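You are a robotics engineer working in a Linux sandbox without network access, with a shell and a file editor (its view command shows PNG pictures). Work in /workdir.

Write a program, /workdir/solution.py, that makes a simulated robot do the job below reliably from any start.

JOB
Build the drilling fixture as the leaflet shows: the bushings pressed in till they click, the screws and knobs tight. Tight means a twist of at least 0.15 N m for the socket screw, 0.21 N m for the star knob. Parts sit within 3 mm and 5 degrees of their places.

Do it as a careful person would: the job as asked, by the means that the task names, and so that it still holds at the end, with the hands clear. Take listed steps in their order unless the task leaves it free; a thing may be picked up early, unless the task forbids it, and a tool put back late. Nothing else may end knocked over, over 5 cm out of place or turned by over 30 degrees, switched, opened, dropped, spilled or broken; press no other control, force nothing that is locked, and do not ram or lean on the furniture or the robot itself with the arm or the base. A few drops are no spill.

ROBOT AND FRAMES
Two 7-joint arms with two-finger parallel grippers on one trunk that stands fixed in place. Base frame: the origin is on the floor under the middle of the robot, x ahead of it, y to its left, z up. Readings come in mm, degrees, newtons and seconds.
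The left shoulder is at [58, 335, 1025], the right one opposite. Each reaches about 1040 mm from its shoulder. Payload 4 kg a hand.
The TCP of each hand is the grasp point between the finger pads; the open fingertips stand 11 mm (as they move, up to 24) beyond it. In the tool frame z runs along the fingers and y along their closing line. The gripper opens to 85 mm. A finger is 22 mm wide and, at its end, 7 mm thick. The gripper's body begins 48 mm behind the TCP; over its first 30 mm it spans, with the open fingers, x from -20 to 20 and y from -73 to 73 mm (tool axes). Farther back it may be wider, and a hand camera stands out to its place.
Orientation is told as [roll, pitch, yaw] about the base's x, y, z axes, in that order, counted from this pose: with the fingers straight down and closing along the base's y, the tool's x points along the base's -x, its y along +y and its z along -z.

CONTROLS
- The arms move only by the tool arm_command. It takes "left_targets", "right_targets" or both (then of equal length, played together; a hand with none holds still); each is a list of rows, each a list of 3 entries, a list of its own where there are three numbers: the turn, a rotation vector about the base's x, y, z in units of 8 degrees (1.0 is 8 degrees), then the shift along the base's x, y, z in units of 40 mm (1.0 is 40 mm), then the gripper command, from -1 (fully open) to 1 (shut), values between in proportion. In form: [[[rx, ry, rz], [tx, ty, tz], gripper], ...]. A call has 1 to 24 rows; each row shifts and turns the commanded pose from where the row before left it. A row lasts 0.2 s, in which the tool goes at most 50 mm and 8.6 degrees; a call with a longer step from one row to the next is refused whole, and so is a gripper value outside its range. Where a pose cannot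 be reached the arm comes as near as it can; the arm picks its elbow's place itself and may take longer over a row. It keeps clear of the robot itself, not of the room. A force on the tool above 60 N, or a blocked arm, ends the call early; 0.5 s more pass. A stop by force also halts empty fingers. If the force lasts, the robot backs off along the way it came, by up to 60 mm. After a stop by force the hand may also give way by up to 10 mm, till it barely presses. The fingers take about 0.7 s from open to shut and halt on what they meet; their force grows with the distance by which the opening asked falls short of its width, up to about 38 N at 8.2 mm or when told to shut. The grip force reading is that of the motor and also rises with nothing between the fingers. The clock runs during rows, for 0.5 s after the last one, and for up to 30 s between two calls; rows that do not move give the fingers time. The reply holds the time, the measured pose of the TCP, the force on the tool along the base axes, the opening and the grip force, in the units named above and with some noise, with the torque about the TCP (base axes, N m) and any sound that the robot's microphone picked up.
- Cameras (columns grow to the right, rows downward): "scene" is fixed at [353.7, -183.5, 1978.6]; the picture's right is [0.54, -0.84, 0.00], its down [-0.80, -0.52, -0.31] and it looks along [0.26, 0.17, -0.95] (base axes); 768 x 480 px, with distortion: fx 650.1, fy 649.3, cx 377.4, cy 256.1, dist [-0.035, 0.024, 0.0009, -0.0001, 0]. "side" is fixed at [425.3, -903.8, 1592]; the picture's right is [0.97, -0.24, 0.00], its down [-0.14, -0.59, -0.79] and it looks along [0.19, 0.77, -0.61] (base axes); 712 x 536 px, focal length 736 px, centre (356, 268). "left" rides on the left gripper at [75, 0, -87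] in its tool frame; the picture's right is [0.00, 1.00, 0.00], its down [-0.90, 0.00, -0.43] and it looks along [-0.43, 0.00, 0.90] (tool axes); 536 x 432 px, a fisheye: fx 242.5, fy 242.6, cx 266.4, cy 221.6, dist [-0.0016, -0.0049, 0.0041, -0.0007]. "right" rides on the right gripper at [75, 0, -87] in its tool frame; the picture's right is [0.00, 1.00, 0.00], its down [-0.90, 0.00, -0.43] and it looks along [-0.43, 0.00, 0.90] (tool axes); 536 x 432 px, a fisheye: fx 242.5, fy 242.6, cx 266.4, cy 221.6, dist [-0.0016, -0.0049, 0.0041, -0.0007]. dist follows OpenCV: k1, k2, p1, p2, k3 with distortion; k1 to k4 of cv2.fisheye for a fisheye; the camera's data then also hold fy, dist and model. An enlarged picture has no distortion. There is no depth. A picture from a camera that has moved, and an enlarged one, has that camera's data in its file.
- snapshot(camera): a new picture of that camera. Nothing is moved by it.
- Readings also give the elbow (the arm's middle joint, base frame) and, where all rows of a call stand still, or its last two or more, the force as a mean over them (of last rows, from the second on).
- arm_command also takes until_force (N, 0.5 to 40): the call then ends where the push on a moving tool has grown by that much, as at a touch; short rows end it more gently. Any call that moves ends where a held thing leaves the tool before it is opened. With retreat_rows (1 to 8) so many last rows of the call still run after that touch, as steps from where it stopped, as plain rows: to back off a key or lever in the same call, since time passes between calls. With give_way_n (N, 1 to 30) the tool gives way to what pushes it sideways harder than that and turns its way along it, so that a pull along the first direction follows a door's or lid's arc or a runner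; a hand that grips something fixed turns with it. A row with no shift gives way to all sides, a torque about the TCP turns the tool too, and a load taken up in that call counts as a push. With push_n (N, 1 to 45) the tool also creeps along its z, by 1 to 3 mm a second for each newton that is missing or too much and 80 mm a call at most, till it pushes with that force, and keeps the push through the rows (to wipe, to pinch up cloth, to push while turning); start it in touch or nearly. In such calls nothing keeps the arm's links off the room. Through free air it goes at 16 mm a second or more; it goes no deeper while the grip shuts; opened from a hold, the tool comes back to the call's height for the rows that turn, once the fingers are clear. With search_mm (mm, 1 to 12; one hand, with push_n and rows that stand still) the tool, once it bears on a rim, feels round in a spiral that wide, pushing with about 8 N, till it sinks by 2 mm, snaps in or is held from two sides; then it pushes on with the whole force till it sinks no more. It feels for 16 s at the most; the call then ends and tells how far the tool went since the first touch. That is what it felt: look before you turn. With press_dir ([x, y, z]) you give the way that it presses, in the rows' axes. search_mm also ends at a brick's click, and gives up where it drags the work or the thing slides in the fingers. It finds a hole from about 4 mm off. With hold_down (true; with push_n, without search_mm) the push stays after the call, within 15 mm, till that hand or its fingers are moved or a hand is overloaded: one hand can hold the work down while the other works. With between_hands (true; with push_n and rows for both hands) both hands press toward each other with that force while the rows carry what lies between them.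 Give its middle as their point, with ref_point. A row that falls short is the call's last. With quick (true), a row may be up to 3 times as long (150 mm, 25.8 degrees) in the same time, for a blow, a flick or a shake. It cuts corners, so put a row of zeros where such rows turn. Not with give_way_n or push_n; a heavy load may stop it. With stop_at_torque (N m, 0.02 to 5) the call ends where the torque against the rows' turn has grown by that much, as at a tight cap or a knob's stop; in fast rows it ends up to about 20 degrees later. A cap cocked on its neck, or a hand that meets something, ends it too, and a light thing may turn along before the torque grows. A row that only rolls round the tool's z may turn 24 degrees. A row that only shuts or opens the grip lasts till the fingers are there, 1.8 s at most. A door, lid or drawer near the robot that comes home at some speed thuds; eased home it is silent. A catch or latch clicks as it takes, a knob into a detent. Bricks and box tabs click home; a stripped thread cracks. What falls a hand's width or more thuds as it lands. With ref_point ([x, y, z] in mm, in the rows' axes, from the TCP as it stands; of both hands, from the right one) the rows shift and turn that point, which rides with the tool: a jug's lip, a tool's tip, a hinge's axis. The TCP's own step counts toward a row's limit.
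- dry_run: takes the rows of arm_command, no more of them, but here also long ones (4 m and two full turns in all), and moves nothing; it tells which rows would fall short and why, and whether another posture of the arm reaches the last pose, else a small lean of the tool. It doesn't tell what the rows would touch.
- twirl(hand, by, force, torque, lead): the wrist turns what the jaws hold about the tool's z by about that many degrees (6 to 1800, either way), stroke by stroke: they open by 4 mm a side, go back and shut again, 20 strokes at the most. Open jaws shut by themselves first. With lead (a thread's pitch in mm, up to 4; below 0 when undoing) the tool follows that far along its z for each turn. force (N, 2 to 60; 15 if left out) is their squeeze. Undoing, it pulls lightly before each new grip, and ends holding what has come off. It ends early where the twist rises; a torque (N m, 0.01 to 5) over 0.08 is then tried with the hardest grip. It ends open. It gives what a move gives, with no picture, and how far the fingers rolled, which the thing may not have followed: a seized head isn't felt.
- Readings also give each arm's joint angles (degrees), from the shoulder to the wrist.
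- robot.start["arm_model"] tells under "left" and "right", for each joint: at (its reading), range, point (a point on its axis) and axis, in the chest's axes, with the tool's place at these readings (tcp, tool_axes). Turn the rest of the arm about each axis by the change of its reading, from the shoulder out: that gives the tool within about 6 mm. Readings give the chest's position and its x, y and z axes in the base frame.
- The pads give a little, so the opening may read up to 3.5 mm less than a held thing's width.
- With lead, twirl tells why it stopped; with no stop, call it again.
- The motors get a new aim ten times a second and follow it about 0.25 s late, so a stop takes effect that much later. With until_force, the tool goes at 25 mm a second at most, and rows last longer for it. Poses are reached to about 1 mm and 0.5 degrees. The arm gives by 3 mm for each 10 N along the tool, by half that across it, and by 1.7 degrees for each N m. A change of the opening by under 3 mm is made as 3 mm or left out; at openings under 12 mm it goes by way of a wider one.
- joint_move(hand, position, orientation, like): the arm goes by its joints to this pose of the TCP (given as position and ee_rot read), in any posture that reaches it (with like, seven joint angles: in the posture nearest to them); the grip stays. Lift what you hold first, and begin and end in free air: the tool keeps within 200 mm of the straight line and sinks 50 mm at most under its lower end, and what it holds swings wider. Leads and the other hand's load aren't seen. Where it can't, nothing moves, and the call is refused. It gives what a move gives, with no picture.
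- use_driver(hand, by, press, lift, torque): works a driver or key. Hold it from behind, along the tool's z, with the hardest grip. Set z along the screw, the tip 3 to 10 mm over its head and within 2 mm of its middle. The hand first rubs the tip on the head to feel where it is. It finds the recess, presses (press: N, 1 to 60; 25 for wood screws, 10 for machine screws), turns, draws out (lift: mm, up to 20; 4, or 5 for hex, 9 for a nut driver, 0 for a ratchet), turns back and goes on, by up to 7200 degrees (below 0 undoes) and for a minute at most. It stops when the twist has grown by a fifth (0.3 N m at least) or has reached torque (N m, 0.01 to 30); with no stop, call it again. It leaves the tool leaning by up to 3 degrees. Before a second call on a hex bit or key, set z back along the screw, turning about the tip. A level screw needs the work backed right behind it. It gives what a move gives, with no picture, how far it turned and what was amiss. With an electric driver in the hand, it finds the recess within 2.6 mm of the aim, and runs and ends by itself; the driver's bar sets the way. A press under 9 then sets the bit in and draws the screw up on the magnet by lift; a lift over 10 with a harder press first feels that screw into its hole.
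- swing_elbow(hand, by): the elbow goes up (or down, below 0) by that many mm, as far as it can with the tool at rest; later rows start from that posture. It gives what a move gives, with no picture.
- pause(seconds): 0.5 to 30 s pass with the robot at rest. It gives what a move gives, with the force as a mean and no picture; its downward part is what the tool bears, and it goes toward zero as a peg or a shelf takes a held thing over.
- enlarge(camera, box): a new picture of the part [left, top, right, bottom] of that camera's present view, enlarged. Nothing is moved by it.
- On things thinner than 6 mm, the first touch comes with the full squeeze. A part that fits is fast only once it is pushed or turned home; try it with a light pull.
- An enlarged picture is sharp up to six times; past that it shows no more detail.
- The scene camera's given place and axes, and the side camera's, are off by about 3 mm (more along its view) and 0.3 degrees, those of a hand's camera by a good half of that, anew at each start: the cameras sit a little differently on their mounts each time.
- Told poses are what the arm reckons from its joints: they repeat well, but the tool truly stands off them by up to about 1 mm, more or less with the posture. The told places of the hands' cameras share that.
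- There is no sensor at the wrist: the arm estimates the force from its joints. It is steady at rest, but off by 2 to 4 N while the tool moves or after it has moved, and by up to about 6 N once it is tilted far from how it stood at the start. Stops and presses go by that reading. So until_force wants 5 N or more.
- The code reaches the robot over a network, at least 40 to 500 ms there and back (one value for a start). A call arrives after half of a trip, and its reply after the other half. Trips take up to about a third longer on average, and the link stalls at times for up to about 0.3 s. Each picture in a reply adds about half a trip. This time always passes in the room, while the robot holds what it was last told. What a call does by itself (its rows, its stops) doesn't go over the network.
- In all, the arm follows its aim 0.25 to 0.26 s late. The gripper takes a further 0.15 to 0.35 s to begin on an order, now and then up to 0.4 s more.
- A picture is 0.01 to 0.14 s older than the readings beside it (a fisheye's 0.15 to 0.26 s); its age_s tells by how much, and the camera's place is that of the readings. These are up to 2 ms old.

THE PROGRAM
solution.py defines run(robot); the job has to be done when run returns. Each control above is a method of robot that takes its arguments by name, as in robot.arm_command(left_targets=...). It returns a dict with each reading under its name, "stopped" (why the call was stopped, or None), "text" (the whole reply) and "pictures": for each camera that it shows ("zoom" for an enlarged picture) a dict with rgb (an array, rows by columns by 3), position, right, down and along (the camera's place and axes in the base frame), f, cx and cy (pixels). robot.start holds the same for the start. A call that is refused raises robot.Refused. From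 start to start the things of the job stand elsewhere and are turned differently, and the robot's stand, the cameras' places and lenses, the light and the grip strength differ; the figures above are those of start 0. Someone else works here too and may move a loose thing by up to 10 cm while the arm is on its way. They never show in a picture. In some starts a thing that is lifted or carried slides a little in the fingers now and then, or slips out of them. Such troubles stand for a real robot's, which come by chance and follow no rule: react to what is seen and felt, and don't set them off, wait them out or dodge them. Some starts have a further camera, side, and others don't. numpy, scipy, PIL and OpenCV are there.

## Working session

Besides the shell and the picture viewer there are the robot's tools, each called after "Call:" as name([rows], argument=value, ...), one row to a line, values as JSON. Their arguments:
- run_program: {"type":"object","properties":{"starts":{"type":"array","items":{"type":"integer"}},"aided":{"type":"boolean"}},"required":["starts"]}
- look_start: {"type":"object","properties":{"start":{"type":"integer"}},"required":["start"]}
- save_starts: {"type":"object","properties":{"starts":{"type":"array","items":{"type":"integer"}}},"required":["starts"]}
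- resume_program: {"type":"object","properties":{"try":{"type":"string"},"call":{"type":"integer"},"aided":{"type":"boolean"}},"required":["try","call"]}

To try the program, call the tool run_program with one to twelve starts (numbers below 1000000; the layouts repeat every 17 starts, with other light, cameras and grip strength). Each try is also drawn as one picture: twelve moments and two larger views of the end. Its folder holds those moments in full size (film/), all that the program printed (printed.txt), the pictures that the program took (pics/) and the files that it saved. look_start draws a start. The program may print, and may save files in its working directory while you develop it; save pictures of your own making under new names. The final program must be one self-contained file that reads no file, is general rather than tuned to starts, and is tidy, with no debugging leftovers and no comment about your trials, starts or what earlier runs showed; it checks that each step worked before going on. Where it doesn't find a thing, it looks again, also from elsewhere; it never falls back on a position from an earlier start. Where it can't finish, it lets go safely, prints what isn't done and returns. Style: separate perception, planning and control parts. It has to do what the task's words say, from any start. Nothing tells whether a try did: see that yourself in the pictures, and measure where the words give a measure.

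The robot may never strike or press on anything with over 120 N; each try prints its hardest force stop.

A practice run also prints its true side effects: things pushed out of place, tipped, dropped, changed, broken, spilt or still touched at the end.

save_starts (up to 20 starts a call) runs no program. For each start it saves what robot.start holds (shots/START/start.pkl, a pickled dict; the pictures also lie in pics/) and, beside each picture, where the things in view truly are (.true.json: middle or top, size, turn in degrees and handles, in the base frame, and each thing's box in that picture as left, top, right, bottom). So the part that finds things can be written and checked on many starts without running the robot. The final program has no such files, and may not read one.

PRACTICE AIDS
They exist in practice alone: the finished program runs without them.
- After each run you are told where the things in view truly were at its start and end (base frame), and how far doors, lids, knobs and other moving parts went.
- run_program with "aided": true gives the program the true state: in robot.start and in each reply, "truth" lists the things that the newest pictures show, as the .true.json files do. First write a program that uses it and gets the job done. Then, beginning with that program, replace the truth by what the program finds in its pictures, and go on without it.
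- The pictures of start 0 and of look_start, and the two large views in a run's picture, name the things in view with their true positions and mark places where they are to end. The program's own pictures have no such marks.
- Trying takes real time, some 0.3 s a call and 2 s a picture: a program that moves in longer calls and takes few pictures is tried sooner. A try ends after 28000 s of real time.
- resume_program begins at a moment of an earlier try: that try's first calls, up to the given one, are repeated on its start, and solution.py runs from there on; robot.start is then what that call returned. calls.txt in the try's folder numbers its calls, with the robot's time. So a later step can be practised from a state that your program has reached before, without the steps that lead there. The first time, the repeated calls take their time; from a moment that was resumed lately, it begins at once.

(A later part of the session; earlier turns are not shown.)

```bash
cd /workdir; cat src/d_planning.py
```

```text
# ======================================================================================
# Planning: reach, room, grasps, routes and viewpoints
# ======================================================================================

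FINGERS_DOWN = np.diag([-1.0, 1.0, -1.0])
CAMERA_IN_TOOL = np.array([75, 0, -87.5])
HOVER = 45      # height over a grasp from which the hand goes straight down


class Arm:
    """Kinematics of one arm with its elbow held up. Poses may come stacked."""
    UPPER, FORE, HAND, REACH = 421.0, 314.4, 309.5, 724.0

    def __init__(self, name, chest):
        self.name = name
        self.side = 1 if name == "left" else -1
        self.shoulder = np.asarray(chest) + (60, 330 * self.side, 0)
        self.rest = self.aimed(self.shoulder + (260, 270 * self.side, 55), -UP, 0)

    def wrist(self, poses):
        return poses[..., :3, 3] - self.HAND * poses[..., :3, 2]

    def elbow(self, poses):
        line = self.wrist(poses) - self.shoulder
        span = np.minimum(np.linalg.norm(line, axis=-1, keepdims=True), self.REACH + 10)
        line = unit(line)
        up = unit(UP - line * line[..., 2:])
        along = (self.UPPER ** 2 - self.FORE ** 2 + span ** 2) / (2 * span)
        out = np.sqrt(np.maximum(self.UPPER ** 2 - along ** 2, 1))
        return self.shoulder + along * line + out * unit(up + 0.27 * self.side * np.cross(up, line))

    def joints(self, poses):
        elbow, z, s = self.elbow(poses), poses[..., :3, 2], self.side
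        upper, fore = unit(elbow - self.shoulder), unit(self.wrist(poses) - elbow)
        second, fourth, sixth = unit(np.cross(UP, upper)), unit(np.cross(upper, fore)), unit(np.cross(fore, z))
        bend = np.where(np.sum(fourth * sixth, axis=-1) < -0.3, -1, 1)
        sixth = sixth * bend[..., None]
        return np.stack([-s * np.degrees(np.arctan2(upper[..., 1], upper[..., 0])), angle_between(UP, upper),
                         s * signed_angle(second, fourth, upper), angle_between(upper, fore),
                         s * signed_angle(fourth, sixth, fore), bend * angle_between(fore, z),
                         s * signed_angle(sixth, -poses[..., :3, 1], z)], axis=-1)

    def untwisted(self, position, z):
        """The tool's x at which the last joint is about in the middle of its range."""
        outward = unit((position - self.HAND * z - self.shoulder) * (1, 1, 0))
        return outward - (z - UP) * np.sum(outward * z, axis=-1, keepdims=True) / np.maximum(1 - z[..., 2:], 1e-6)

    def twist(self, poses):
        z = poses[..., :3, 2]
        return signed_angle(self.untwisted(poses[..., :3, 3], z), poses[..., :3, 0], z)

    def aimed(self, position, z, twist):
        x = turn(z * twist) @ self.untwisted(position, z)
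        return pose_of(position, np.c_[x, np.cross(z, x), z])

    def strain(self, poses, lift=0):
        """How awkward poses are, also when raised by lift; inf where the arm cannot take them."""
        wrist = self.wrist(poses) - self.shoulder
        span = np.maximum(np.linalg.norm(wrist, axis=-1), np.linalg.norm(wrist + lift * UP, axis=-1))
        lean, twist = angle_between(poses[..., :3, 2], -UP), np.abs(self.twist(poses))
        joints = np.abs(self.joints(poses))
        possible = ((span < self.REACH) & (wrist[..., 0] > 190) & (lean < 62) & (twist < 140)
                    & (joints[..., 5] < 108) & (joints[..., 6] < 155) & (joints[..., 3] < 135))
        cost = ((lean / 45) ** 2 + (twist / 150) ** 2 + ramp(span, 690, 750)
                + ramp(joints[..., 5], 90, 120) + ramp(joints[..., 6], 115, 165))
        return np.where(possible, cost, np.inf)

    def within_reach(self, pose):
        """The pose, leaned toward the shoulder as far as the arm needs it."""
        for _ in range(40):
            toward = self.shoulder - self.wrist(pose)
            if length(toward) <= self.REACH + 2:
                break
            pose = turned(pose, turn(0.7 * unit(np.cross(toward, pose[:3, 2]))))
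        return pose

    def skeleton(self, pose):
        """Points along the arm, all of which lies within some 55 mm of them."""
        wrist, elbow = self.wrist(pose), self.elbow(pose)
        hand = apply(pose, [(0, 0, -30), (0, 25, -60), (0, -25, -60), (55, 0, -100)])
        return np.r_[np.linspace(elbow, wrist, 7), np.linspace(wrist, hand[0], 7), hand]


@lru_cache(maxsize=None)
def feelers(gap):
    """Points all over the hand, and the extra room that each wants."""
    solids = gripper(gap).shape.solids
    rules = [(2.5, 0)] * 2 + [(4, 0.5)] * 2 + [(8, 3)] * 2 + [(14, 9)] * (len(solids) - 6)
    clouds = [solid.skin(spacing) for solid, (spacing, _) in zip(solids, rules)]
    return np.concatenate(clouds), np.repeat([extra for _, extra in rules], [len(c) for c in clouds])


def room(points, world, extra=0.0, enough=30.0):
    """The least distance of points from the things of the world, up to a distance that is enough."""
    extra = np.broadcast_to(extra, len(points))
    least = enough
    for thing in world.things:
        shape, margin = thing.kind.shape, max(least, 0) + extra.max()
        near = ((points - thing.middle) ** 2).sum(axis=1) < (shape.radius + margin) ** 2
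        local, wanted = apply(inverse(thing.pose), points[near]), extra[near]
        for solid in shape.solids if len(local) else ():
            close = np.flatnonzero(local[:, 2] < solid.bounds[1][2] + margin)
            close = close[((local[close] > solid.bounds[0] - margin)
                           & (local[close] < solid.bounds[1] + margin)).all(axis=1)]
            if len(close):
                least = min(least, (solid.distance(local[close]) - wanted[close]).min())
    return least


def hand_room(pose, gap, world, enough=30.0):
    points, extra = feelers(round(gap))
    return room(apply(pose, points), world, extra, enough)


def arm_room(arm, pose, other):
    """The room between an arm and the skeleton of the other one."""
    return np.linalg.norm(arm.skeleton(pose)[:, None] - other, axis=2).min() - 125


def plan_route(arm, start, goal, gap, load, world, other):
    """Legs of poses, up, across and down, that go no higher than need be; load is points in the tool frame."""
    wanted = 12.0 if len(load) else 25.0

    def room_at(pose):
        around_load = room(apply(pose, load), world, 0, wanted) if len(load) else wanted
        return min(hand_room(pose, gap, world, wanted), around_load, arm_room(arm, pose, other))

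    def leg(a, b):
        twists = arm.twist(a), arm.twist(b)
        bend = turn_vector(swing(a[:3, 2], b[:3, 2]))
        count = int(max(pose_gap(a, b)[0] / 24, (length(bend) + abs(twists[1] - twists[0])) / 7)) + 1
        poses = [arm.within_reach(arm.aimed(a[:3, 3] + t * (b - a)[:3, 3], turn(t * bend) @ a[:3, 2],
                                            np.interp(t, (0, 1), twists)))
                 for t in np.arange(1, count) / count]
        return [pose for p, q in zip([a] + poses, poses + [b]) for pose in line(p, q, 45, 8.3)]

    needed = min(room_at(start), room_at(goal)) - 1
    best, most = None, -np.inf
    for rise in (None, 0, 15, 30, 50, 75, 100, 130, 170, 220):
        corners = [start, goal]
        if rise is not None:
            top = max(start[2, 3], goal[2, 3]) + rise
            corners[1:1] = [arm.within_reach(shifted(p, (top - p[2, 3]) * UP)) for p in corners if p[2, 3] < top - 1]
        legs = [leg(a, b) for a, b in zip(corners, corners[1:])]
        least = min(room_at(pose) for poses in legs for pose in poses)
        if least >= needed:
            return legs
        if least > most:
            best, most = legs, least
    return best if most > min(4, needed - 4) else None


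def bearing(azimuth, slope):
    """The direction that lies so many degrees off the vertical, toward an azimuth."""
    return turn(azimuth * UP) @ turn(slope * EY) @ UP


def plan_viewpoint(arm, start, target, radius, dislike, world, other, screens=(), twists=range(-120, 121, 30)):
    """A tool pose from which the hand camera sees a ball around a target, or None.

    dislike(direction) is the cost of looking from that direction; screens may hide the target."""
    directions = [bearing(azimuth, slope) for slope in (15, 30, 45, 60, 70) for azimuth in range(0, 360, 20)]
    sights = [unit((-0.2, aside, 1)) for aside in ((0, 0.5, -0.5) if radius < 60 else (0,))]
    poses, costs = [], []
    for direction in sorted(directions, key=dislike)[:45]:
        starts = target + 12 * direction + np.r_[np.eye(3), -np.eye(3)] * 4
        hidden = np.isfinite(World(screens).cast(starts, starts + 190 * direction)[0]).mean()
        for twist, sight in itertools.product(twists, sights):
            rotation = arm.aimed(target, -UP, twist)[:3, :3]
            rotation = swing(rotation @ sight, -direction) @ rotation
            for further in (0, 50, 110):
                eye = target + (175 + 0.8 * radius + further) * direction
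                poses.append(pose_of(eye - rotation @ CAMERA_IN_TOOL, rotation))
                costs.append(dislike(direction) + 6 * hidden + further / 100 + 0.3 * abs(sight[1]))
    poses = np.array(poses)
    costs = costs + 0.4 * arm.strain(poses) + np.abs(arm.twist(poses) - arm.twist(start)) / 250
    for index in np.argsort(costs)[:np.isfinite(costs).sum()]:
        if arm_room(arm, poses[index], other) > 25 and hand_room(poses[index], 85, world) > 25:
            return poses[index]
    return None


@dataclass(eq=False)
class Grasp:
    tool: np.ndarray        # the tool's pose in the part's frame
    width: float
    opening: float
    cost: float
    exact: bool = True      # whether the part can be fitted from this grasp


@lru_cache(maxsize=None)
def grasps_of(kind):
    """The grasps in which the pads lie square to a part; the hand may lean about their closing line."""
    across, _, height = kind.shape.size

    def grasp(point, rotation, width, aside, depth, cost):
        rotation = rotation @ FINGERS_DOWN
        tool = pose_of(point - rotation @ (aside, 0, tip_reach(width) - depth), rotation)
        return Grasp(tool, width, width + 9, cost)

    leans = range(-170, 181, 10)
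    if not kind.small:
        return [grasp((0, along, height / 2), turn(lean * EX) @ turn(side * UP), across, 0, depth,
                      (along / 45) ** 2 + abs(depth - 4) / 5 + abs(lean) / 60)
                for lean in range(-40, 41, 10) for side in (90, -90)
                for along in (0, 20, -20, 45, -45) for depth in (4, 2, 0, -2)]
    if kind is KNOB:
        return [grasp(18 * UP, turn(spin * UP) @ turn(lean * EY), width, 0, depth, cost + abs(depth - 7) / 5)
                for lean in leans for spin, width, cost in ((0, 31.1, 0), (30, 36, 1)) for depth in (7, 4)]
    head = kind.shape.solids[0].bounds[1][2] / 2 * UP
    return [grasp(head, turn(lean * EY), across, aside, depth, (aside / 12) ** 2 + ((5.5 - depth) / 4) ** 2)
            for lean in leans for aside in (0, 4, -4, 7, -7) for depth in (5.2, 3.8, 2.8, 1.5)]


def rough_grasps(kind, pose, arms):
    """Pinches of a part askew, which serve only to get it out of an awkward spot; the best come first."""
    middle = apply(pose, kind.shape.middle)
    surface = kind.shape.points if kind.small else kind.shape.solids[0].skin(2.5)
    points = apply(pose, surface[np.abs(surface[:, 1]) < 36]) - middle
    heading = np.degrees(np.arctan2(pose[1, 1], pose[0, 1]))
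    yaws = np.arange(0, 360, 6) if kind.small else (heading, heading + 180)
    tools = np.array([pose_of(middle, turn(yaw * UP) @ turn(roll * EX) @ turn(lean * EY) @ FINGERS_DOWN)
                      for yaw in yaws for roll in range(-24, 25, 8 if kind.small else 3)
                      for lean in range(-48, 49, 8)])
    strains = np.min([arm.strain(tools, HOVER) for arm in arms], axis=0)
    asides = np.arange(-21, 21.1, 1.5)
    found = []
    for rotation, strain in zip(tools[np.isfinite(strains), :3, :3], strains[np.isfinite(strains)]):
        local, up = points @ rotation, rotation[2]

        def extent(among, y=local[:, 1]):
            return np.where(among, y, 99).min(axis=1), np.where(among, y, -99).max(axis=1)

        beside = np.abs(local[:, 0] - asides[:, None]) - 11
        low, high = extent(beside < 2.5 + 4 * abs(up[0]))
        centres, openings = (low + high) / 2, high - low + 5
        depths = (points[:, 2].min() + 1 - asides * up[0] - centres * up[1]
                  + 11 * abs(up[0]) + (openings / 2 + 7) * abs(up[1])) / up[2]
        off_pad = np.maximum(beside, local[:, 2] - depths[:, None])
        low, high = extent(off_pad < 0)
        touches = [(off_pad < 0) & (np.abs(local[:, 1] - y[:, None]) < 0.3) for y in (low, high)]
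        first, second = (touch @ local / np.maximum(touch.sum(axis=1, keepdims=True), 1) for touch in touches)
        slants = angle_between(second - first, EY)
        wedge = np.ptp(extent(off_pad < 1.5), axis=0) - (high - low)
        margin = np.minimum(np.abs(high - low - np.ptp(extent(off_pad < -1.5), axis=0)), 2)
        costs = 1 + (slants / 18) ** 2 + wedge + 0.7 * margin + (asides / 20) ** 2
        for i in np.flatnonzero((high - low > 7) & (slants < 28) & (wedge < 1.1)):
            width = high[i] - low[i]
            tool = pose_of(middle + rotation @ (asides[i], centres[i], depths[i] - tip_reach(width)), rotation)
            found.append((costs[i] + strain, Grasp(inverse(pose) @ tool, width, openings[i], costs[i], False)))
    return sorted(found, key=lambda entry: entry[0])


def crowding(tool, grasp, world):
    """The cost of what stands around the fingers in a grasp and on the way down to it."""
    if any(hand_room(tool, gap, world, 1) < 0.7 for gap in (grasp.opening, grasp.width)):
        return np.inf
    around = min(hand_room(shifted(tool, lift * UP), grasp.opening, world, 5) for lift in (4, 25, HOVER))
    return np.inf if around < 0.7 else 2.5 * float(ramp(around, 4.5, 0.7)) ** 2


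def roomy_rough_grasps(thing, world, arms, count=12):
    kept = []
    for cost, grasp in rough_grasps(thing.kind, thing.pose, arms)[:12000]:
        if len(kept) == count and cost > kept[-1][0]:
            break
        cost += crowding(thing.pose @ grasp.tool, grasp, world)
        if np.isfinite(cost):
            kept = sorted(kept + [(cost, grasp)], key=lambda entry: entry[0])[:count]
    return [grasp for _, grasp in kept]


class Station:
    """A pose of a part, and the ways in which each arm can have each grasp on the part there."""

    def __init__(self, kind, pose, grasps, world, fitting=False):
        self.pose, self.grasps, self.world, self.fitting = pose, grasps, world, fitting
        step = 15 if kind.symmetry == 0 or (fitting and kind.small) else kind.symmetry
        self.likes = np.array([pose @ pose_of(rotation=turn(spin * UP)) for spin in range(0, 360, step)])
        self.floor = apply(pose, kind.shape.corners)[:, 2].min()
        self.tables, self.known = {}, {}

    def strains(self, arm):
        """The arm's strain for each grasp and each of the part's like poses."""
        if arm not in self.tables:
            tools = self.likes @ np.array([grasp.tool for grasp in self.grasps])[:, None]
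            lowest = tools[..., 2, 3] + 23 * tools[..., 2, 2] - 11 * np.abs(tools[..., 2, :2]).sum(axis=-1)
            usable = (tools[..., 2, 2] < -0.5) & (lowest > self.floor - 3)
            usable &= np.array([[grasp.exact or not self.fitting] for grasp in self.grasps])
            self.tables[arm] = np.full(usable.shape, np.inf)
            self.tables[arm][usable] = arm.strain(tools[usable], HOVER) + 2 * np.abs(tools[usable][:, 2, 1])
        return self.tables[arm]

    def access(self, arm, index):
        """The cost and the tool pose of the best way to have a grasp here."""
        if (arm, index) not in self.known:
            grasp, strains = self.grasps[index], self.strains(arm)[index]
            best = np.inf, None
            for like in np.argsort(strains)[:10]:
                if strains[like] >= best[0] - 0.2:
                    break
                tool = self.likes[like] @ grasp.tool
                best = min(best, (strains[like] + crowding(tool, grasp, self.world), tool), key=lambda way: way[0])
            self.known[arm, index] = best
        return self.known[arm, index]


@dataclass
class Transfer:
    """One pick and one put."""
    cost: float = np.inf
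    arm: Arm = None
    grasp: Grasp = None
    pick: np.ndarray = None
    put: np.ndarray = None
    fitting: bool = False


def transfer_bounds(arm, source, target):
    return (source.strains(arm).min(axis=1) + target.strains(arm).min(axis=1)
            + [grasp.cost for grasp in source.grasps])


def best_transfer(arms, source, target, limit=np.inf):
    options = sorted((bound, index, arm.name, arm) for arm in arms
                     for index, bound in enumerate(transfer_bounds(arm, source, target)) if bound < limit)
    best = Transfer()
    for bound, index, _, arm in options:
        if bound >= best.cost:
            break
        first, second = (target, source) if target.fitting else (source, target)
        if np.isfinite(first.access(arm, index)[0]):
            cost = source.grasps[index].cost + first.access(arm, index)[0] + second.access(arm, index)[0]
            if cost < best.cost:
                best = Transfer(cost, arm, source.grasps[index], source.access(arm, index)[1],
                                target.access(arm, index)[1], target.fitting)
    return best


def resting_places(kind, world, arms):
    """Poses in which a part could be laid on free board, a few handy spots for each way of lying."""
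    board = world.the(BOARD)
    half = board.kind.shape.size / 2 - 45
    grid = np.stack(np.meshgrid(np.arange(-half[0], half[0], 15), np.arange(-half[1], half[1] + 15, 15), 0), -1)
    spots = apply(board.pose, grid.reshape(-1, 3))
    far = np.array([np.linalg.norm((spots - arm.shoulder)[:, :2], axis=1) for arm in arms])
    area = np.r_[np.c_[circle(16), np.zeros(16)] * (kind.shape.radius + 24), np.c_[circle(8), np.zeros(8)] * 20]
    free = None
    for tilt, yaw in itertools.product(kind.tilts, range(0, 360, 30)):
        if tilt == 180 or (tilt == 0 and yaw >= max(kind.symmetry, 1)):
            continue
        rotation = turn(yaw * UP) @ turn(tilt * EX)
        if not kind.small:
            area = np.array([(x, y, 0) for x in (-32, -16, 0, 16, 32) for y in range(-135, 136, 9)]) @ rotation.T
        if free is None or not kind.small:
            heights = world.height_under((spots[:, None] + area).reshape(-1, 3)).reshape(len(spots), -1)
            free = np.flatnonzero(heights.max(axis=1) < board.pose[2, 3] + 2)
        for spot in {free[cost[free].argmin()] for cost in (*far, far.max(axis=0)) if len(free)}:
            yield world.settle(kind, pose_of(spots[spot] - rotation @ kind.shape.middle, rotation))


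def plan_transfer(thing, seat, world, arms, keep_free=(), tried=()):
    """The next transfer toward a seat: straight there, or to a place from which that goes better.

    Without a seat the part is only moved off the things in keep_free. Picks like those tried cost more."""
    kind, world = thing.kind, world.without(thing)
    crowded = World(world.things + list(keep_free))
    if kind.symmetry == 0 and abs(thing.pose[2, 2]) < 0.95:
        level = unit(np.cross(UP, thing.pose[:3, 2]))
        thing.pose = pose_of(thing.pose[:3, 3], np.c_[level, np.cross(thing.pose[:3, 2], level), thing.pose[:3, 2]])

    def shunned(grasp):
        repeats = sum(pose_gap(thing.pose @ grasp.tool, tool)[1] < 15 for tool in tried)
        return replace(grasp, cost=grasp.cost + 0.7 * repeats)

    grasps = [shunned(grasp) for grasp in grasps_of(kind)]
    goal = None if seat is None else Station(kind, seat, grasps, world, fitting=True)
    best = Transfer() if seat is None else best_transfer(arms, Station(kind, thing.pose, grasps, world), goal)
    detour, least = 2.5, best.cost
    if least < detour + 1.5:
        return best
    lifts = grasps + [shunned(grasp) for grasp in roomy_rough_grasps(thing, world, arms)]
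    source = Station(kind, thing.pose, lifts, world)

    def bound(a, b):
        return 0 if b is None else min(transfer_bounds(arm, a, b).min() for arm in arms)

    stops = []
    for pose in resting_places(kind, crowded, arms):
        arrival, departure = Station(kind, shifted(pose, 2 * UP), lifts, crowded), Station(kind, pose, grasps, crowded)
        dead_end = 20 - 5 * pose[2, 2]
        stops.append((bound(source, arrival) + min(bound(departure, goal), dead_end), arrival, departure, dead_end))
    for rank, (estimate, arrival, departure, dead_end) in enumerate(sorted(stops, key=lambda stop: stop[0])):
        if detour + estimate >= least or (rank > 12 and least < 16):
            break
        first = best_transfer(arms, source, arrival, least - detour)
        if detour + first.cost < least:
            onward = 0 if goal is None else min(best_transfer(arms, departure, goal).cost, dead_end)
            if detour + first.cost + onward < least:
                best, least = first, detour + first.cost + onward
    return best


def plan_put_aside(arm, thing, grasp, world):
    """The tool pose at which a held part can be laid on free board, or None."""
    world = world.without(thing)
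    for drop in (2, 7, 14):
        stations = [Station(thing.kind, shifted(pose, drop * UP), [grasp], world)
                    for pose in resting_places(thing.kind, world, [arm])]
        cost, tool = min((s.access(arm, 0) for s in stations), key=lambda way: way[0], default=(np.inf, None))
        if np.isfinite(cost):
            return tool
    return None


def upright_like(pose, seat, kind):
    """The pose in a seat that takes the least turning of a part."""
    if kind.small:
        return pose_of(seat[:3, 3], swing(pose[:3, 2], seat[:3, 2]) @ pose[:3, :3])
    likes = [seat @ pose_of(rotation=turn(spin * UP)) for spin in range(0, 360, kind.symmetry)]
    return min(likes, key=lambda like: pose_gap(like, pose)[1])


def plan_work_place(world, arms):
    """The nearest pose of the base at which an upright hand reaches every seat with ease."""
    base, board = world.the(BASE).pose, World([world.the(BOARD)])
    plate = BASE.shape.points[BASE.shape.owner == 0] * (1, 1, 0) + 5 * UP

    def cost(shift):
        pose = shifted(base, shift)
        span = max(min(length((seat.pose(pose)[:3, 3] - arm.shoulder)[:2]) for arm in arms) for seat in SEATS)
        return length(shift) + abs(shift[1]) + 10 * max(span - 692, 0) + 300 * (4 - room(apply(pose, plate), board, 0, 4))

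    return shifted(base, min(((x, y, 0) for x in range(0, -200, -5) for y in range(-30, 31, 10)), key=cost))


def free_run(thing, world):
    """The sideways shift toward the robot after which a bar still has room for a finger before it."""
    way = unit(thing.pose[:3, 0] * (1, 1, 0)) * -np.sign(thing.pose[0, 0])
    points, others = apply(thing.pose, thing.kind.shape.points) + 3 * UP, world.without(thing)
    blocked = next((far for far in range(24, 124, 4) if room(points + far * way, others) < 0), 124)
    return (blocked - 24) * way


def plan_push(thing, shift, world, arms):
    """The arm and the first and last pose of shut fingers that push a thing along, or None."""
    way, others = unit(shift), world.without(thing)
    floor = thing.middle[2] - thing.kind.shape.size[2] / 2
    heading = np.degrees(np.arctan2(way[1], way[0]))
    options = []
    for yaw, lean in itertools.product(range(0, 360, 90), range(-10, 46, 5)):
        rotation = turn(heading * UP) @ turn(lean * EY) @ turn(yaw * UP) @ FINGERS_DOWN
        start = pose_of(thing.middle - tip_reach(0) * rotation[:, 2], rotation)
        start = shifted(start, (floor + 4 - apply(start, feelers(0)[0])[:, 2].min()) * UP)
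        while hand_room(start, 0, World([thing]), 5) < 5:
            start = shifted(start, -way)
        path = np.array([start] + line(start, shifted(start, shift + 5 * way), 8))
        if min(hand_room(pose, 0, others, 3) for pose in path) > 2:
            options += [(arm.strain(path, HOVER).max(), arm, path[0], path[-1]) for arm in arms]
    best = min(options, key=lambda option: option[0], default=[np.inf])
    return best[1:] if np.isfinite(best[0]) else None


def plan_slide(bridge, change, world, arms):
    """The grasp on the mounted bridge by which the base is moved."""
    grasps, around = grasps_of(BRIDGE), world.without(bridge)
    return best_transfer(arms, Station(BRIDGE, bridge.pose, grasps, around),
                         Station(BRIDGE, change @ bridge.pose, grasps, World([world.the(BOARD)])))
```

```bash
cd /workdir; cat src/e_control.py src/f_lookout.py
```

```text
# ======================================================================================
# Control: the hands and the cameras
# ======================================================================================


class Setback(Exception):
    """A step did not come out as it should."""


class Rig:
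    """The robot's controls, its latest readings and the count of clicks that it has heard."""

    def __init__(self, robot):
        self.robot, self.readings, self.clicks = robot, robot.start, 0
        self.at_rest = True
        self.hands = [Hand(self, Arm(name, robot.start["chest position"])) for name in ("left", "right")]
        self.arms = [hand.arm for hand in self.hands]
        self.overhead = Camera(self, "scene")

    def do(self, control, **arguments):
        try:
            reply = getattr(self.robot, control)(**arguments)
        except self.robot.Refused as refusal:
            raise Setback(f"{control} was refused: {refusal}") from None
        if "left_position" in reply:
            self.readings, self.at_rest = reply, control == "pause"
        self.clicks += any(sound in str(reply.get("heard")) for sound in ("snap", "click"))
        return reply

    def come_to_rest(self):
        if not self.at_rest:
            self.do("pause", seconds=0.6)

    def hand_of(self, arm):
        return self.hands[self.arms.index(arm)]


class Camera:
    def __init__(self, rig, name, hand=None):
        self.rig, self.name, self.hand = rig, name, hand
        self.lens = rig.robot.start["pictures"][name]
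        self.size = np.array(self.lens["rgb"].shape[1::-1])
        self.mount = self.told_pose(self.lens) if hand is None else inverse(hand.pose) @ self.told_pose(self.lens)
        self.error = np.eye(4)

    @staticmethod
    def told_pose(picture):
        axes = np.c_[picture["right"], picture["down"], picture["along"]]
        return pose_of(picture["position"], Rotation.from_matrix(axes).as_matrix())

    @property
    def pose(self):
        return (self.mount if self.hand is None else self.hand.pose @ self.mount) @ self.error

    def frame(self, centre, radius):
        """The part of the camera's whole picture that holds a ball."""
        local = apply(inverse(self.pose), centre)
        rim = local + np.c_[circle(12) * radius, np.zeros(12)] @ swing(UP, unit(local)).T
        off_axis = np.radians(np.minimum(angle_between(rim, UP), 85))
        pixels = unit(rim[:, :2]) * self.lens["f"] * (np.tan(off_axis) if self.hand is None else off_axis)[:, None]
        pixels += self.lens["cx"], self.lens["cy"]
        middle, half = (pixels.max(axis=0) + pixels.min(axis=0)) / 2, np.clip(np.ptp(pixels, axis=0) / 2, 40, None)
        return np.clip([middle - half, middle + half], 0, self.size)

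    def look(self, centre, radius):
        self.rig.come_to_rest()
        frame = self.frame(centre, radius)
        if np.ptp(frame, axis=0).min() < 30:
            raise Setback(f"the {self.name} camera cannot see that place")
        picture = self.rig.do("enlarge", camera=self.name, box=frame.ravel().tolist())["pictures"]["zoom"]
        hands = [Thing(gripper(round(max(hand.gap, 0))), hand.pose) for hand in self.rig.hands]
        return View(picture, self.told_pose(picture) @ self.error, centre, hands)

    def look_at(self, thing, margin=14):
        return self.look(thing.middle, thing.kind.shape.radius + margin)


class Hand:
    def __init__(self, rig, arm):
        self.rig, self.arm, self.name = rig, arm, arm.name
        self.opening = min(self.gap, 85)
        self.load = self.grasp = None
        self.camera = Camera(rig, arm.name, self)

    def reading(self, name):
        return np.array(self.rig.readings[f"{self.name}_{name}"], float)

    @property
    def pose(self):
        attitude = Rotation.from_euler("xyz", self.reading("ee_rot"), degrees=True)
        return pose_of(self.reading("position"), attitude.as_matrix() @ FINGERS_DOWN)

    @property
    def gap(self):
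        return float(self.reading("finger_gap"))

    @property
    def partner(self):
        return next(hand for hand in self.rig.hands if hand is not self)

    @property
    def skeleton(self):
        return self.arm.skeleton(self.pose)

    def rows(self, poses):
        squeeze = 1 - 2 * float(self.opening) / 85
        return {f"{self.name}_targets": [
            [(turn_vector(b[:3, :3] @ a[:3, :3].T) / 8).tolist(), ((b - a)[:3, 3] / 40).tolist(), squeeze]
            for a, b in zip([self.pose] + poses, poses)]}

    def follow(self, poses, **options):
        """Moves through poses, one a row, and tells why the move was cut short, if it was."""
        stopped = None
        while poses and not stopped:
            poses = line(self.pose, poses[0], 45, 8.5) + poses[1:]
            stopped = self.rig.do("arm_command", **self.rows(poses[:24]), **options)["stopped"]
            poses = poses[24:]
            if self.load is not None:
                self.load.pose = self.pose @ inverse(self.grasp.tool)
                if not self.holds_something():
                    raise Setback(f"the {self.load.kind.name} is not between the fingers")
        return stopped

    def holds_something(self):
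        return self.opening == 0 and self.gap > 5

    def glide(self, goal, pace=20):
        stopped = self.follow(line(self.pose, goal, pace))
        if stopped:
            raise Setback(f"the {self.name} hand was stopped: {stopped}")

    def rise(self, height=HOVER):
        """Goes straight up, slowly at first."""
        start, low = self.pose, shifted(self.pose, min(height, 16) * UP)
        stopped = self.follow(line(start, low, 4) + line(low, self.arm.within_reach(shifted(start, height * UP)), 12))
        if stopped:
            raise Setback(f"the {self.name} hand was stopped: {stopped}")

    def creep(self, goal, pace=2.0, force=8):
        """Moves slowly, stops at a touch, and tells whether the way was free."""
        return not self.follow(line(self.pose, goal, pace), until_force=force)

    def trim(self, goal, point, tolerance=0.35):
        """Goes to a pose nearby, again and again until a point that rides with the tool is on its mark."""
        local = apply(inverse(goal), point)
        for attempt in range(10):
            miss = (apply(self.pose, local) - point) * (1, 1, 0.6)
            if np.linalg.norm(miss, axis=-1).max() < tolerance * (1 + attempt / 12):
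                return
            self.glide(goal, 8)

    def set_opening(self, opening):
        self.opening = float(np.clip(opening, 0, 85))
        if opening > 0:
            self.load = self.grasp = None
        self.follow([self.pose])

    def twirl(self, **arguments):
        """Turns what is between the fingers and tells whether it has begun to resist."""
        reply = self.rig.do("twirl", hand=self.name, **arguments)
        if reply["stopped"] and "twist" not in reply["stopped"]:
            raise Setback(f"the turning was stopped: {reply['stopped']}")
        return bool(reply["stopped"]) or reply["fingers rolled"] < 100 * reply["strokes"]

    def twist_borne(self, angle):
        """Grips, turns clockwise by a small angle and measures the twist that goes away on letting go."""
        opening, start = self.opening, self.pose
        self.set_opening(0)
        self.follow([turned(self.pose, turn(part * angle * start[:3, 2])) for part in (1 / 3, 2 / 3, 1)])
        holding = self.reading("torque")
        self.set_opening(opening)
        return float((self.reading("torque") - holding) @ start[:3, 2])

    def travel(self, goal, world):
        """Goes to a pose by a free route."""
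        if max(pose_gap(self.pose, goal)) < 2:
            return
        load = [] if self.load is None else apply(inverse(self.grasp.tool), self.load.kind.shape.points[::3])
        legs = plan_route(self.arm, self.pose, goal, max(self.gap, 0), load, world.without(self.load),
                          self.partner.skeleton)
        if legs is None:
            raise Setback(f"the {self.name} hand has no free way")
        path = [pose for leg in legs for pose in leg + leg[-1:]][:-1]
        if self.falls_short(path):
            self.mend_posture()
            if self.falls_short(path):
                raise Setback(f"the {self.name} arm cannot follow its route")
        stopped = self.follow(path)
        if stopped or max(pose_gap(self.pose, goal)) > 6:
            raise Setback(f"the {self.name} hand did not arrive: {stopped}")

    def falls_short(self, path):
        marks = path[::-1][::len(path) // 24 + 1][::-1]
        return any("fall short" in key for key in self.rig.do("dry_run", **self.rows(marks)))

    def mend_posture(self):
        """Brings the elbow back up while the tool stays where it is."""
        self.rig.do("joint_move", hand=self.name, position=self.reading("position").tolist(),
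                    orientation=self.reading("ee_rot").tolist(), like=self.arm.joints(self.pose).tolist())

    def retire(self, world):
        self.travel(self.arm.rest, world)
        if np.abs(self.reading("joint angles") - self.arm.joints(self.pose))[[1, 3, 4, 5, 6]].max() > 20:
            self.mend_posture()

    def go_to_see(self, target, radius, dislike, world, screens=(), **options):
        pose = plan_viewpoint(self.arm, self.pose, target, radius, dislike, world, self.partner.skeleton,
                              screens, **options)
        if pose is None:
            raise Setback(f"the {self.name} hand finds no place to look from")
        self.travel(pose, world)


# ======================================================================================
# The job: keeping track of things, and building the fixture
# ======================================================================================


def near_to(wanted, weight=0.05):
    return lambda direction: weight * angle_between(direction, wanted)


class Lookout:
    """Points the cameras and keeps the world up to date."""

    def __init__(self, rig, world):
        self.rig, self.world = rig, world
        self.mirages = []

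    def nearest_hand(self, point):
        return min(self.rig.hands, key=lambda hand: length(hand.arm.shoulder - point))

    def clear_view(self):
        for hand in self.rig.hands:
            hand.retire(self.world)

    def get_bearings(self):
        """Finds the base, the board and the leaflet, and corrects all cameras on the base."""
        ahead = np.mean([arm.shoulder for arm in self.rig.arms], axis=0) + (650, 0, -275)
        self.world.add(BENCH, pose_of(ahead + 150 * UP))
        self.clear_view()
        base, overview = self.find_base(ahead)
        self.world.things = [Thing(BENCH, shifted(base.pose, -9 * UP))]
        for kind, within in ((BOARD, 160), (LEAFLET, 600)):
            sightings = find(kind, overview, World(self.world.things[:1]), base.middle, within)
            if sightings and sightings[0][0] > 0.45:
                self.world.add(kind, levelled(sightings[0][1]))
            elif kind is BOARD:
                raise Setback("the parts board is nowhere to be seen")
        self.world.things.append(base)
        seen = [self.calibrate(hand) for hand in self.rig.hands]
        correction = shifted(seen[0], (seen[1] - seen[0])[:3, 3] / 2) @ inverse(base.pose)
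        overhead = self.rig.overhead
        overview.camera = correction @ overview.camera
        overhead.error = inverse(overhead.mount) @ overview.camera
        base.pose = correction @ base.pose
        for thing, depth in zip(self.world.things[1:-1], (0, 9)):
            guess = correction @ thing.pose
            sight = guess[:3, 3] - overview.eye
            guess = shifted(guess, sight * (base.pose[2, 3] - depth - guess[2, 3]) / sight[2])
            thing.pose = fit(thing.kind, guess, [overhead.look_at(thing)], spread((6, 6, 0), 0, 2), 12, [base])
        self.world.the(BENCH).pose = shifted(self.world.the(BOARD).pose, -9 * UP)

    def find_base(self, ahead):
        overhead = self.rig.overhead
        for height in (0, 45, -45, 90, -90):
            overview = overhead.look(ahead, 900)
            bench = World([Thing(BENCH, pose_of(ahead + height * UP))])
            sightings = find(BASE, overview, bench, ahead, 420)
            if sightings:
                view = overhead.look_at(Thing(BASE, sightings[0][1]))
                poses = [fit(BASE, turned(levelled(sightings[0][1]), turn(flip * UP)), [view],
                             spread((8, 8, 25), 0, 2), 8) for flip in (0, 180)]
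                pose = max(poses, key=lambda p: agreement(BASE, p, [view]))
                if agreement(BASE, pose, [view]) > LIKELY:
                    return Thing(BASE, pose), overview
        raise Setback("the fixture's base is nowhere to be seen")

    def calibrate(self, hand):
        """Corrects a hand's camera from views of the base, and tells where that camera has the base."""
        base = self.world.the(BASE)
        toward = hand.arm.shoulder - base.middle
        azimuth = np.degrees(np.arctan2(toward[1], toward[0]))
        cameras, seen = [], []
        for aside, slope, twist in ((0, 15, -100), (75, 45, -30), (-75, 45, 30), (0, 15, 100),
                                    (40, 30, 70), (-40, 30, -70)):
            if len(seen) < 4:
                hand.go_to_see(base.middle, 110, near_to(bearing(azimuth + aside, slope)), self.world, twists=[twist])
                view = hand.camera.look_at(base)
                pose = fit(BASE, base.pose, [view], spread(8, 0.5, 1), 16)
                if agreement(BASE, pose, [view]) > 0.62:
                    cameras.append(view.camera)
                    seen.append(pose)
        if len(seen) < 3:
            raise Setback(f"the {hand.name} camera does not make out the base")
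        hand.camera.error, pose = solve_mount(cameras, seen)
        hand.retire(self.world)
        return pose

    def missing(self, kind):
        return PARTS[kind] - sum(thing.kind is kind for thing in self.world.things)

    def review(self):
        """Checks from overhead that the loose things are where they were, and seeks those that are not."""
        self.review_base()
        for thing in [t for kind in PARTS for t in self.world.loose(kind)]:
            view, others = self.rig.overhead.look_at(thing), self.world.without(thing).things
            if Outline(thing.kind, thing.pose, view, others).share_shown > 0.5:
                pose = fit(thing.kind, thing.pose, [view], spread((2, 2, 0), 1, 2), 4, others)
                if credit(thing.kind, pose, [view], others) < 0.6:
                    self.world.forget(thing)
        wanted = [kind for kind in PARTS if self.missing(kind)]
        if wanted:
            centres = [c for c in self.tiles(220, 260) if np.ptp(self.rig.overhead.frame(c, 170), axis=0).min() > 60]
            views = [self.rig.overhead.look(centre, 170) for centre in centres]
            for kind in wanted:
                self.take_in(kind, views, self.rig.overhead)

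    def review_base(self):
        self.clear_view()
        base = self.world.the(BASE)
        built = [thing for thing in self.world.things if thing.built_in]
        view = self.rig.overhead.look_at(base, 30)
        trust, pose = refit(BASE, base.pose, [view], spread((8, 8, 0), 0, 4), built)
        if trust < LIKELY:
            bench = World([Thing(BENCH, base.pose)])
            trust, pose = max(find(BASE, self.rig.overhead.look_at(base, 160), bench), default=(0, None),
                              key=lambda sighting: sighting[0])
            if trust < 0.45:
                raise Setback("the fixture's base is not where it was")
        self.note_base(pose)

    def note_base(self, pose):
        """Takes a sighting of the base as its new place if it has plainly moved."""
        known = self.world.the(BASE).pose
        pose = levelled(shifted(pose, (known - pose)[2, 3] * UP))
        if mismatch(BASE, pose, known) > 1.5:
            self.world.move_base(pose)

    def tiles(self, depth, width):
        """Points spread over the bench around the board, the nearest to its middle first."""
        points = [(x, y, 0) for x in np.arange(-210 + depth / 2, 230, depth) for y in np.arange(-2, 2.1) * width]
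        return apply(self.world.the(BOARD).pose, sorted(points, key=length))

    def take_in(self, kind, views, camera):
        """Adds to the world what the views show of a kind and a closer look bears out."""
        sightings = sorted((s for view in views for s in find(kind, view, self.world)), key=lambda s: -s[0])
        checked, confirmed = [], []
        for trust, pose in sightings:
            middle = apply(pose, kind.shape.middle)
            enough = sum(t > 0.7 for t, _ in confirmed) >= self.missing(kind)
            if trust < 0.35 or enough or len(checked) == self.missing(kind) + 3:
                break
            if all(length((middle - other)[:2]) > min(kind.shape.radius, 25) for other in checked):
                checked.append(middle)
                closer = find(kind, camera.look_at(Thing(kind, pose), 20), self.world, middle, 35)
                confirmed += closer[:1]
        for trust, pose in sorted(confirmed, key=lambda s: -s[0]):
            thing = Thing(kind, pose)
            doubted = sum(m.kind is kind and length(m.middle - thing.middle) < 10 for m in self.mirages)
            parts = World(t for t in self.world.things if t.kind.small or t.kind is kind)
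            if (self.missing(kind) and trust > LIKELY + 0.1 * doubted
                    and room(apply(pose, kind.shape.points), parts) > -2):
                self.world.things.append(thing)

    def search(self, kind):
        """Looks over the bench with the hands' cameras until one such part has turned up."""
        for side, centre in itertools.product((70, -70), self.tiles(220, 210)):
            hand = self.nearest_hand(centre)
            hand.partner.retire(self.world)
            with suppress(Setback):
                hand.go_to_see(centre, 110, near_to(bearing(180 + side, 20)), self.world)
                self.take_in(kind, [hand.camera.look(centre, 170)], hand.camera)
            if self.world.loose(kind):
                return
        raise Setback(f"no {kind.name} is to be seen")

    def measure(self, thing, hand):
        """Takes the pose of a loose part from two sides with the camera of the hand that is to fetch it."""
        kind, others = thing.kind, self.world.without(thing)
        views = []
        for _ in range(2):
            def dislike(direction):
                apart = sum(abs(angle_between(direction, v.eye - thing.middle) - 45) for v in views)
                return (apart + 0.5 * abs(angle_between(direction, UP) - 25)) / 15
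            hand.go_to_see(thing.middle, kind.shape.radius, dislike, self.world, others.things)
            views.append(hand.camera.look_at(thing, 28))
        doubt = spread(3, 6, 6) if kind.small else spread(3, 2, 2)
        starts = [thing.pose] + [pose for _, pose in find(kind, views[0], others, thing.middle, 30)[:2]]
        poses = [fit(kind, start, views, doubt, 5 if kind.small else 8, others.things) for start in starts]
        best = max(poses, key=lambda pose: credit(kind, pose, views, others.things))
        trust, pose = refit(kind, best, views, doubt, others.things)
        if trust < LIKELY:
            self.world.forget(thing)
            self.mirages.append(thing)
            raise Setback(f"the {kind.name} is not where it was seen")
        thing.pose = self.rested(kind, pose, others)
        if kind.small:
            board = self.world.the(BOARD)
            board.pose = fit(BOARD, board.pose, views, spread((0.3, 0.3, 0), 0, 0), 2, self.world.without(board).things)

    @staticmethod
    def rested(kind, pose, world):
        """A measured pose, put right by the surface under it if it fairly agrees with that."""
        rest = world.settle(kind, levelled(pose) if angle_between(pose[:3, 2], UP) < 2.5 else pose)
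        return rest if mismatch(kind, rest, pose) < 2 else pose

    def confirm(self, thing, hand):
        """A last look from over a grasp; gives the small change that puts the part's pose right."""
        others = self.world.without(thing).things
        view = hand.camera.look_at(thing)
        pose = fit(thing.kind, thing.pose, [view], spread((1, 1, 0), 0, 0.5), 3, others)
        hidden = Outline(thing.kind, pose, view, others).share_shown < 0.35
        if not hidden and credit(thing.kind, pose, [view], others) < 0.45:
            self.world.forget(thing)
            raise Setback(f"the {thing.kind.name} is no longer where it was")
        return np.eye(4) if hidden else pose @ inverse(thing.pose)

    def measure_load(self, hand, agreed):
        """Finds out how a part sits in the fingers, between which it may have slid or swung."""
        thing, axes = hand.load, hand.pose[:3, :3]
        doubt = spread((3, 0.7, 3), (1, 10), 1, axes) if thing.kind.small else spread((4, 0.7, 3), (1, 3), 0.5, axes)
        trust, pose = refit(thing.kind, thing.pose, self.pair_of_views(thing, hand, agreed), doubt,
                            self.world.without(thing).things)
        if trust < 0.45:
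            raise Setback(f"the {thing.kind.name} cannot be made out in the fingers")
        thing.pose, hand.grasp = pose, replace(hand.grasp, tool=inverse(pose) @ hand.pose)

    def base_seen_by(self, hand):
        """The base's pose as a hand's camera has it from where that hand stands."""
        base = self.world.the(BASE)
        others = self.world.without(base).things
        view = hand.camera.look_at(base, 0)
        pose = fit(BASE, base.pose, [view], spread((2, 2, 1), 0.15, 0.7), 7, others)
        if agreement(BASE, pose, [view], others) < 0.5:
            raise Setback("the fixture's base is not where it was")
        return pose

    def post_watcher(self, hand, point):
        """Puts the other hand where it sees a point from a second side."""
        own = unit(hand.camera.pose[:3, 3] - point)

        def dislike(direction):
            return 3 * (direction @ own) ** 2 + abs(angle_between(direction, UP) - 58) / 25

        screens = [t for t in self.world.things if t is not hand.load] + [Thing(gripper(round(hand.gap)), hand.pose)]
        hand.partner.go_to_see(point, 59 if hand.load.kind.small else 130, dislike, self.world, screens)

    @staticmethod
    def pair_of_views(thing, hand, agreed):
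        """Views of a thing from both hands; agreed takes the partner's reckoning over into the hand's."""
        views = [hand.camera.look_at(thing), hand.partner.camera.look_at(thing)]
        views[1].camera = agreed @ views[1].camera
        return views

    def seated(self, seat, thing, views, base):
        """The pose over its seat of a part that the views show in that seat, or None."""
        doubt = spread((0.05, 0.05, 3), 0.2, 12) if seat.kind.small else spread((0.5, 0.5, 2), 1, 0.3)
        guess = upright_like(thing.pose, seat.pose(base, (thing.pose - seat.pose(base))[2, 3]), seat.kind)
        trust, pose = refit(seat.kind, guess, views, doubt, self.world.without(thing).things)
        over = inverse(seat.pose(base)) @ pose
        in_place = length(over[:2, 3]) < 2 and angle_between(over[:3, 2], UP) < 5 and over[2, 3] < seat.entry - 2
        return over if trust > 0.5 and in_place else None
```

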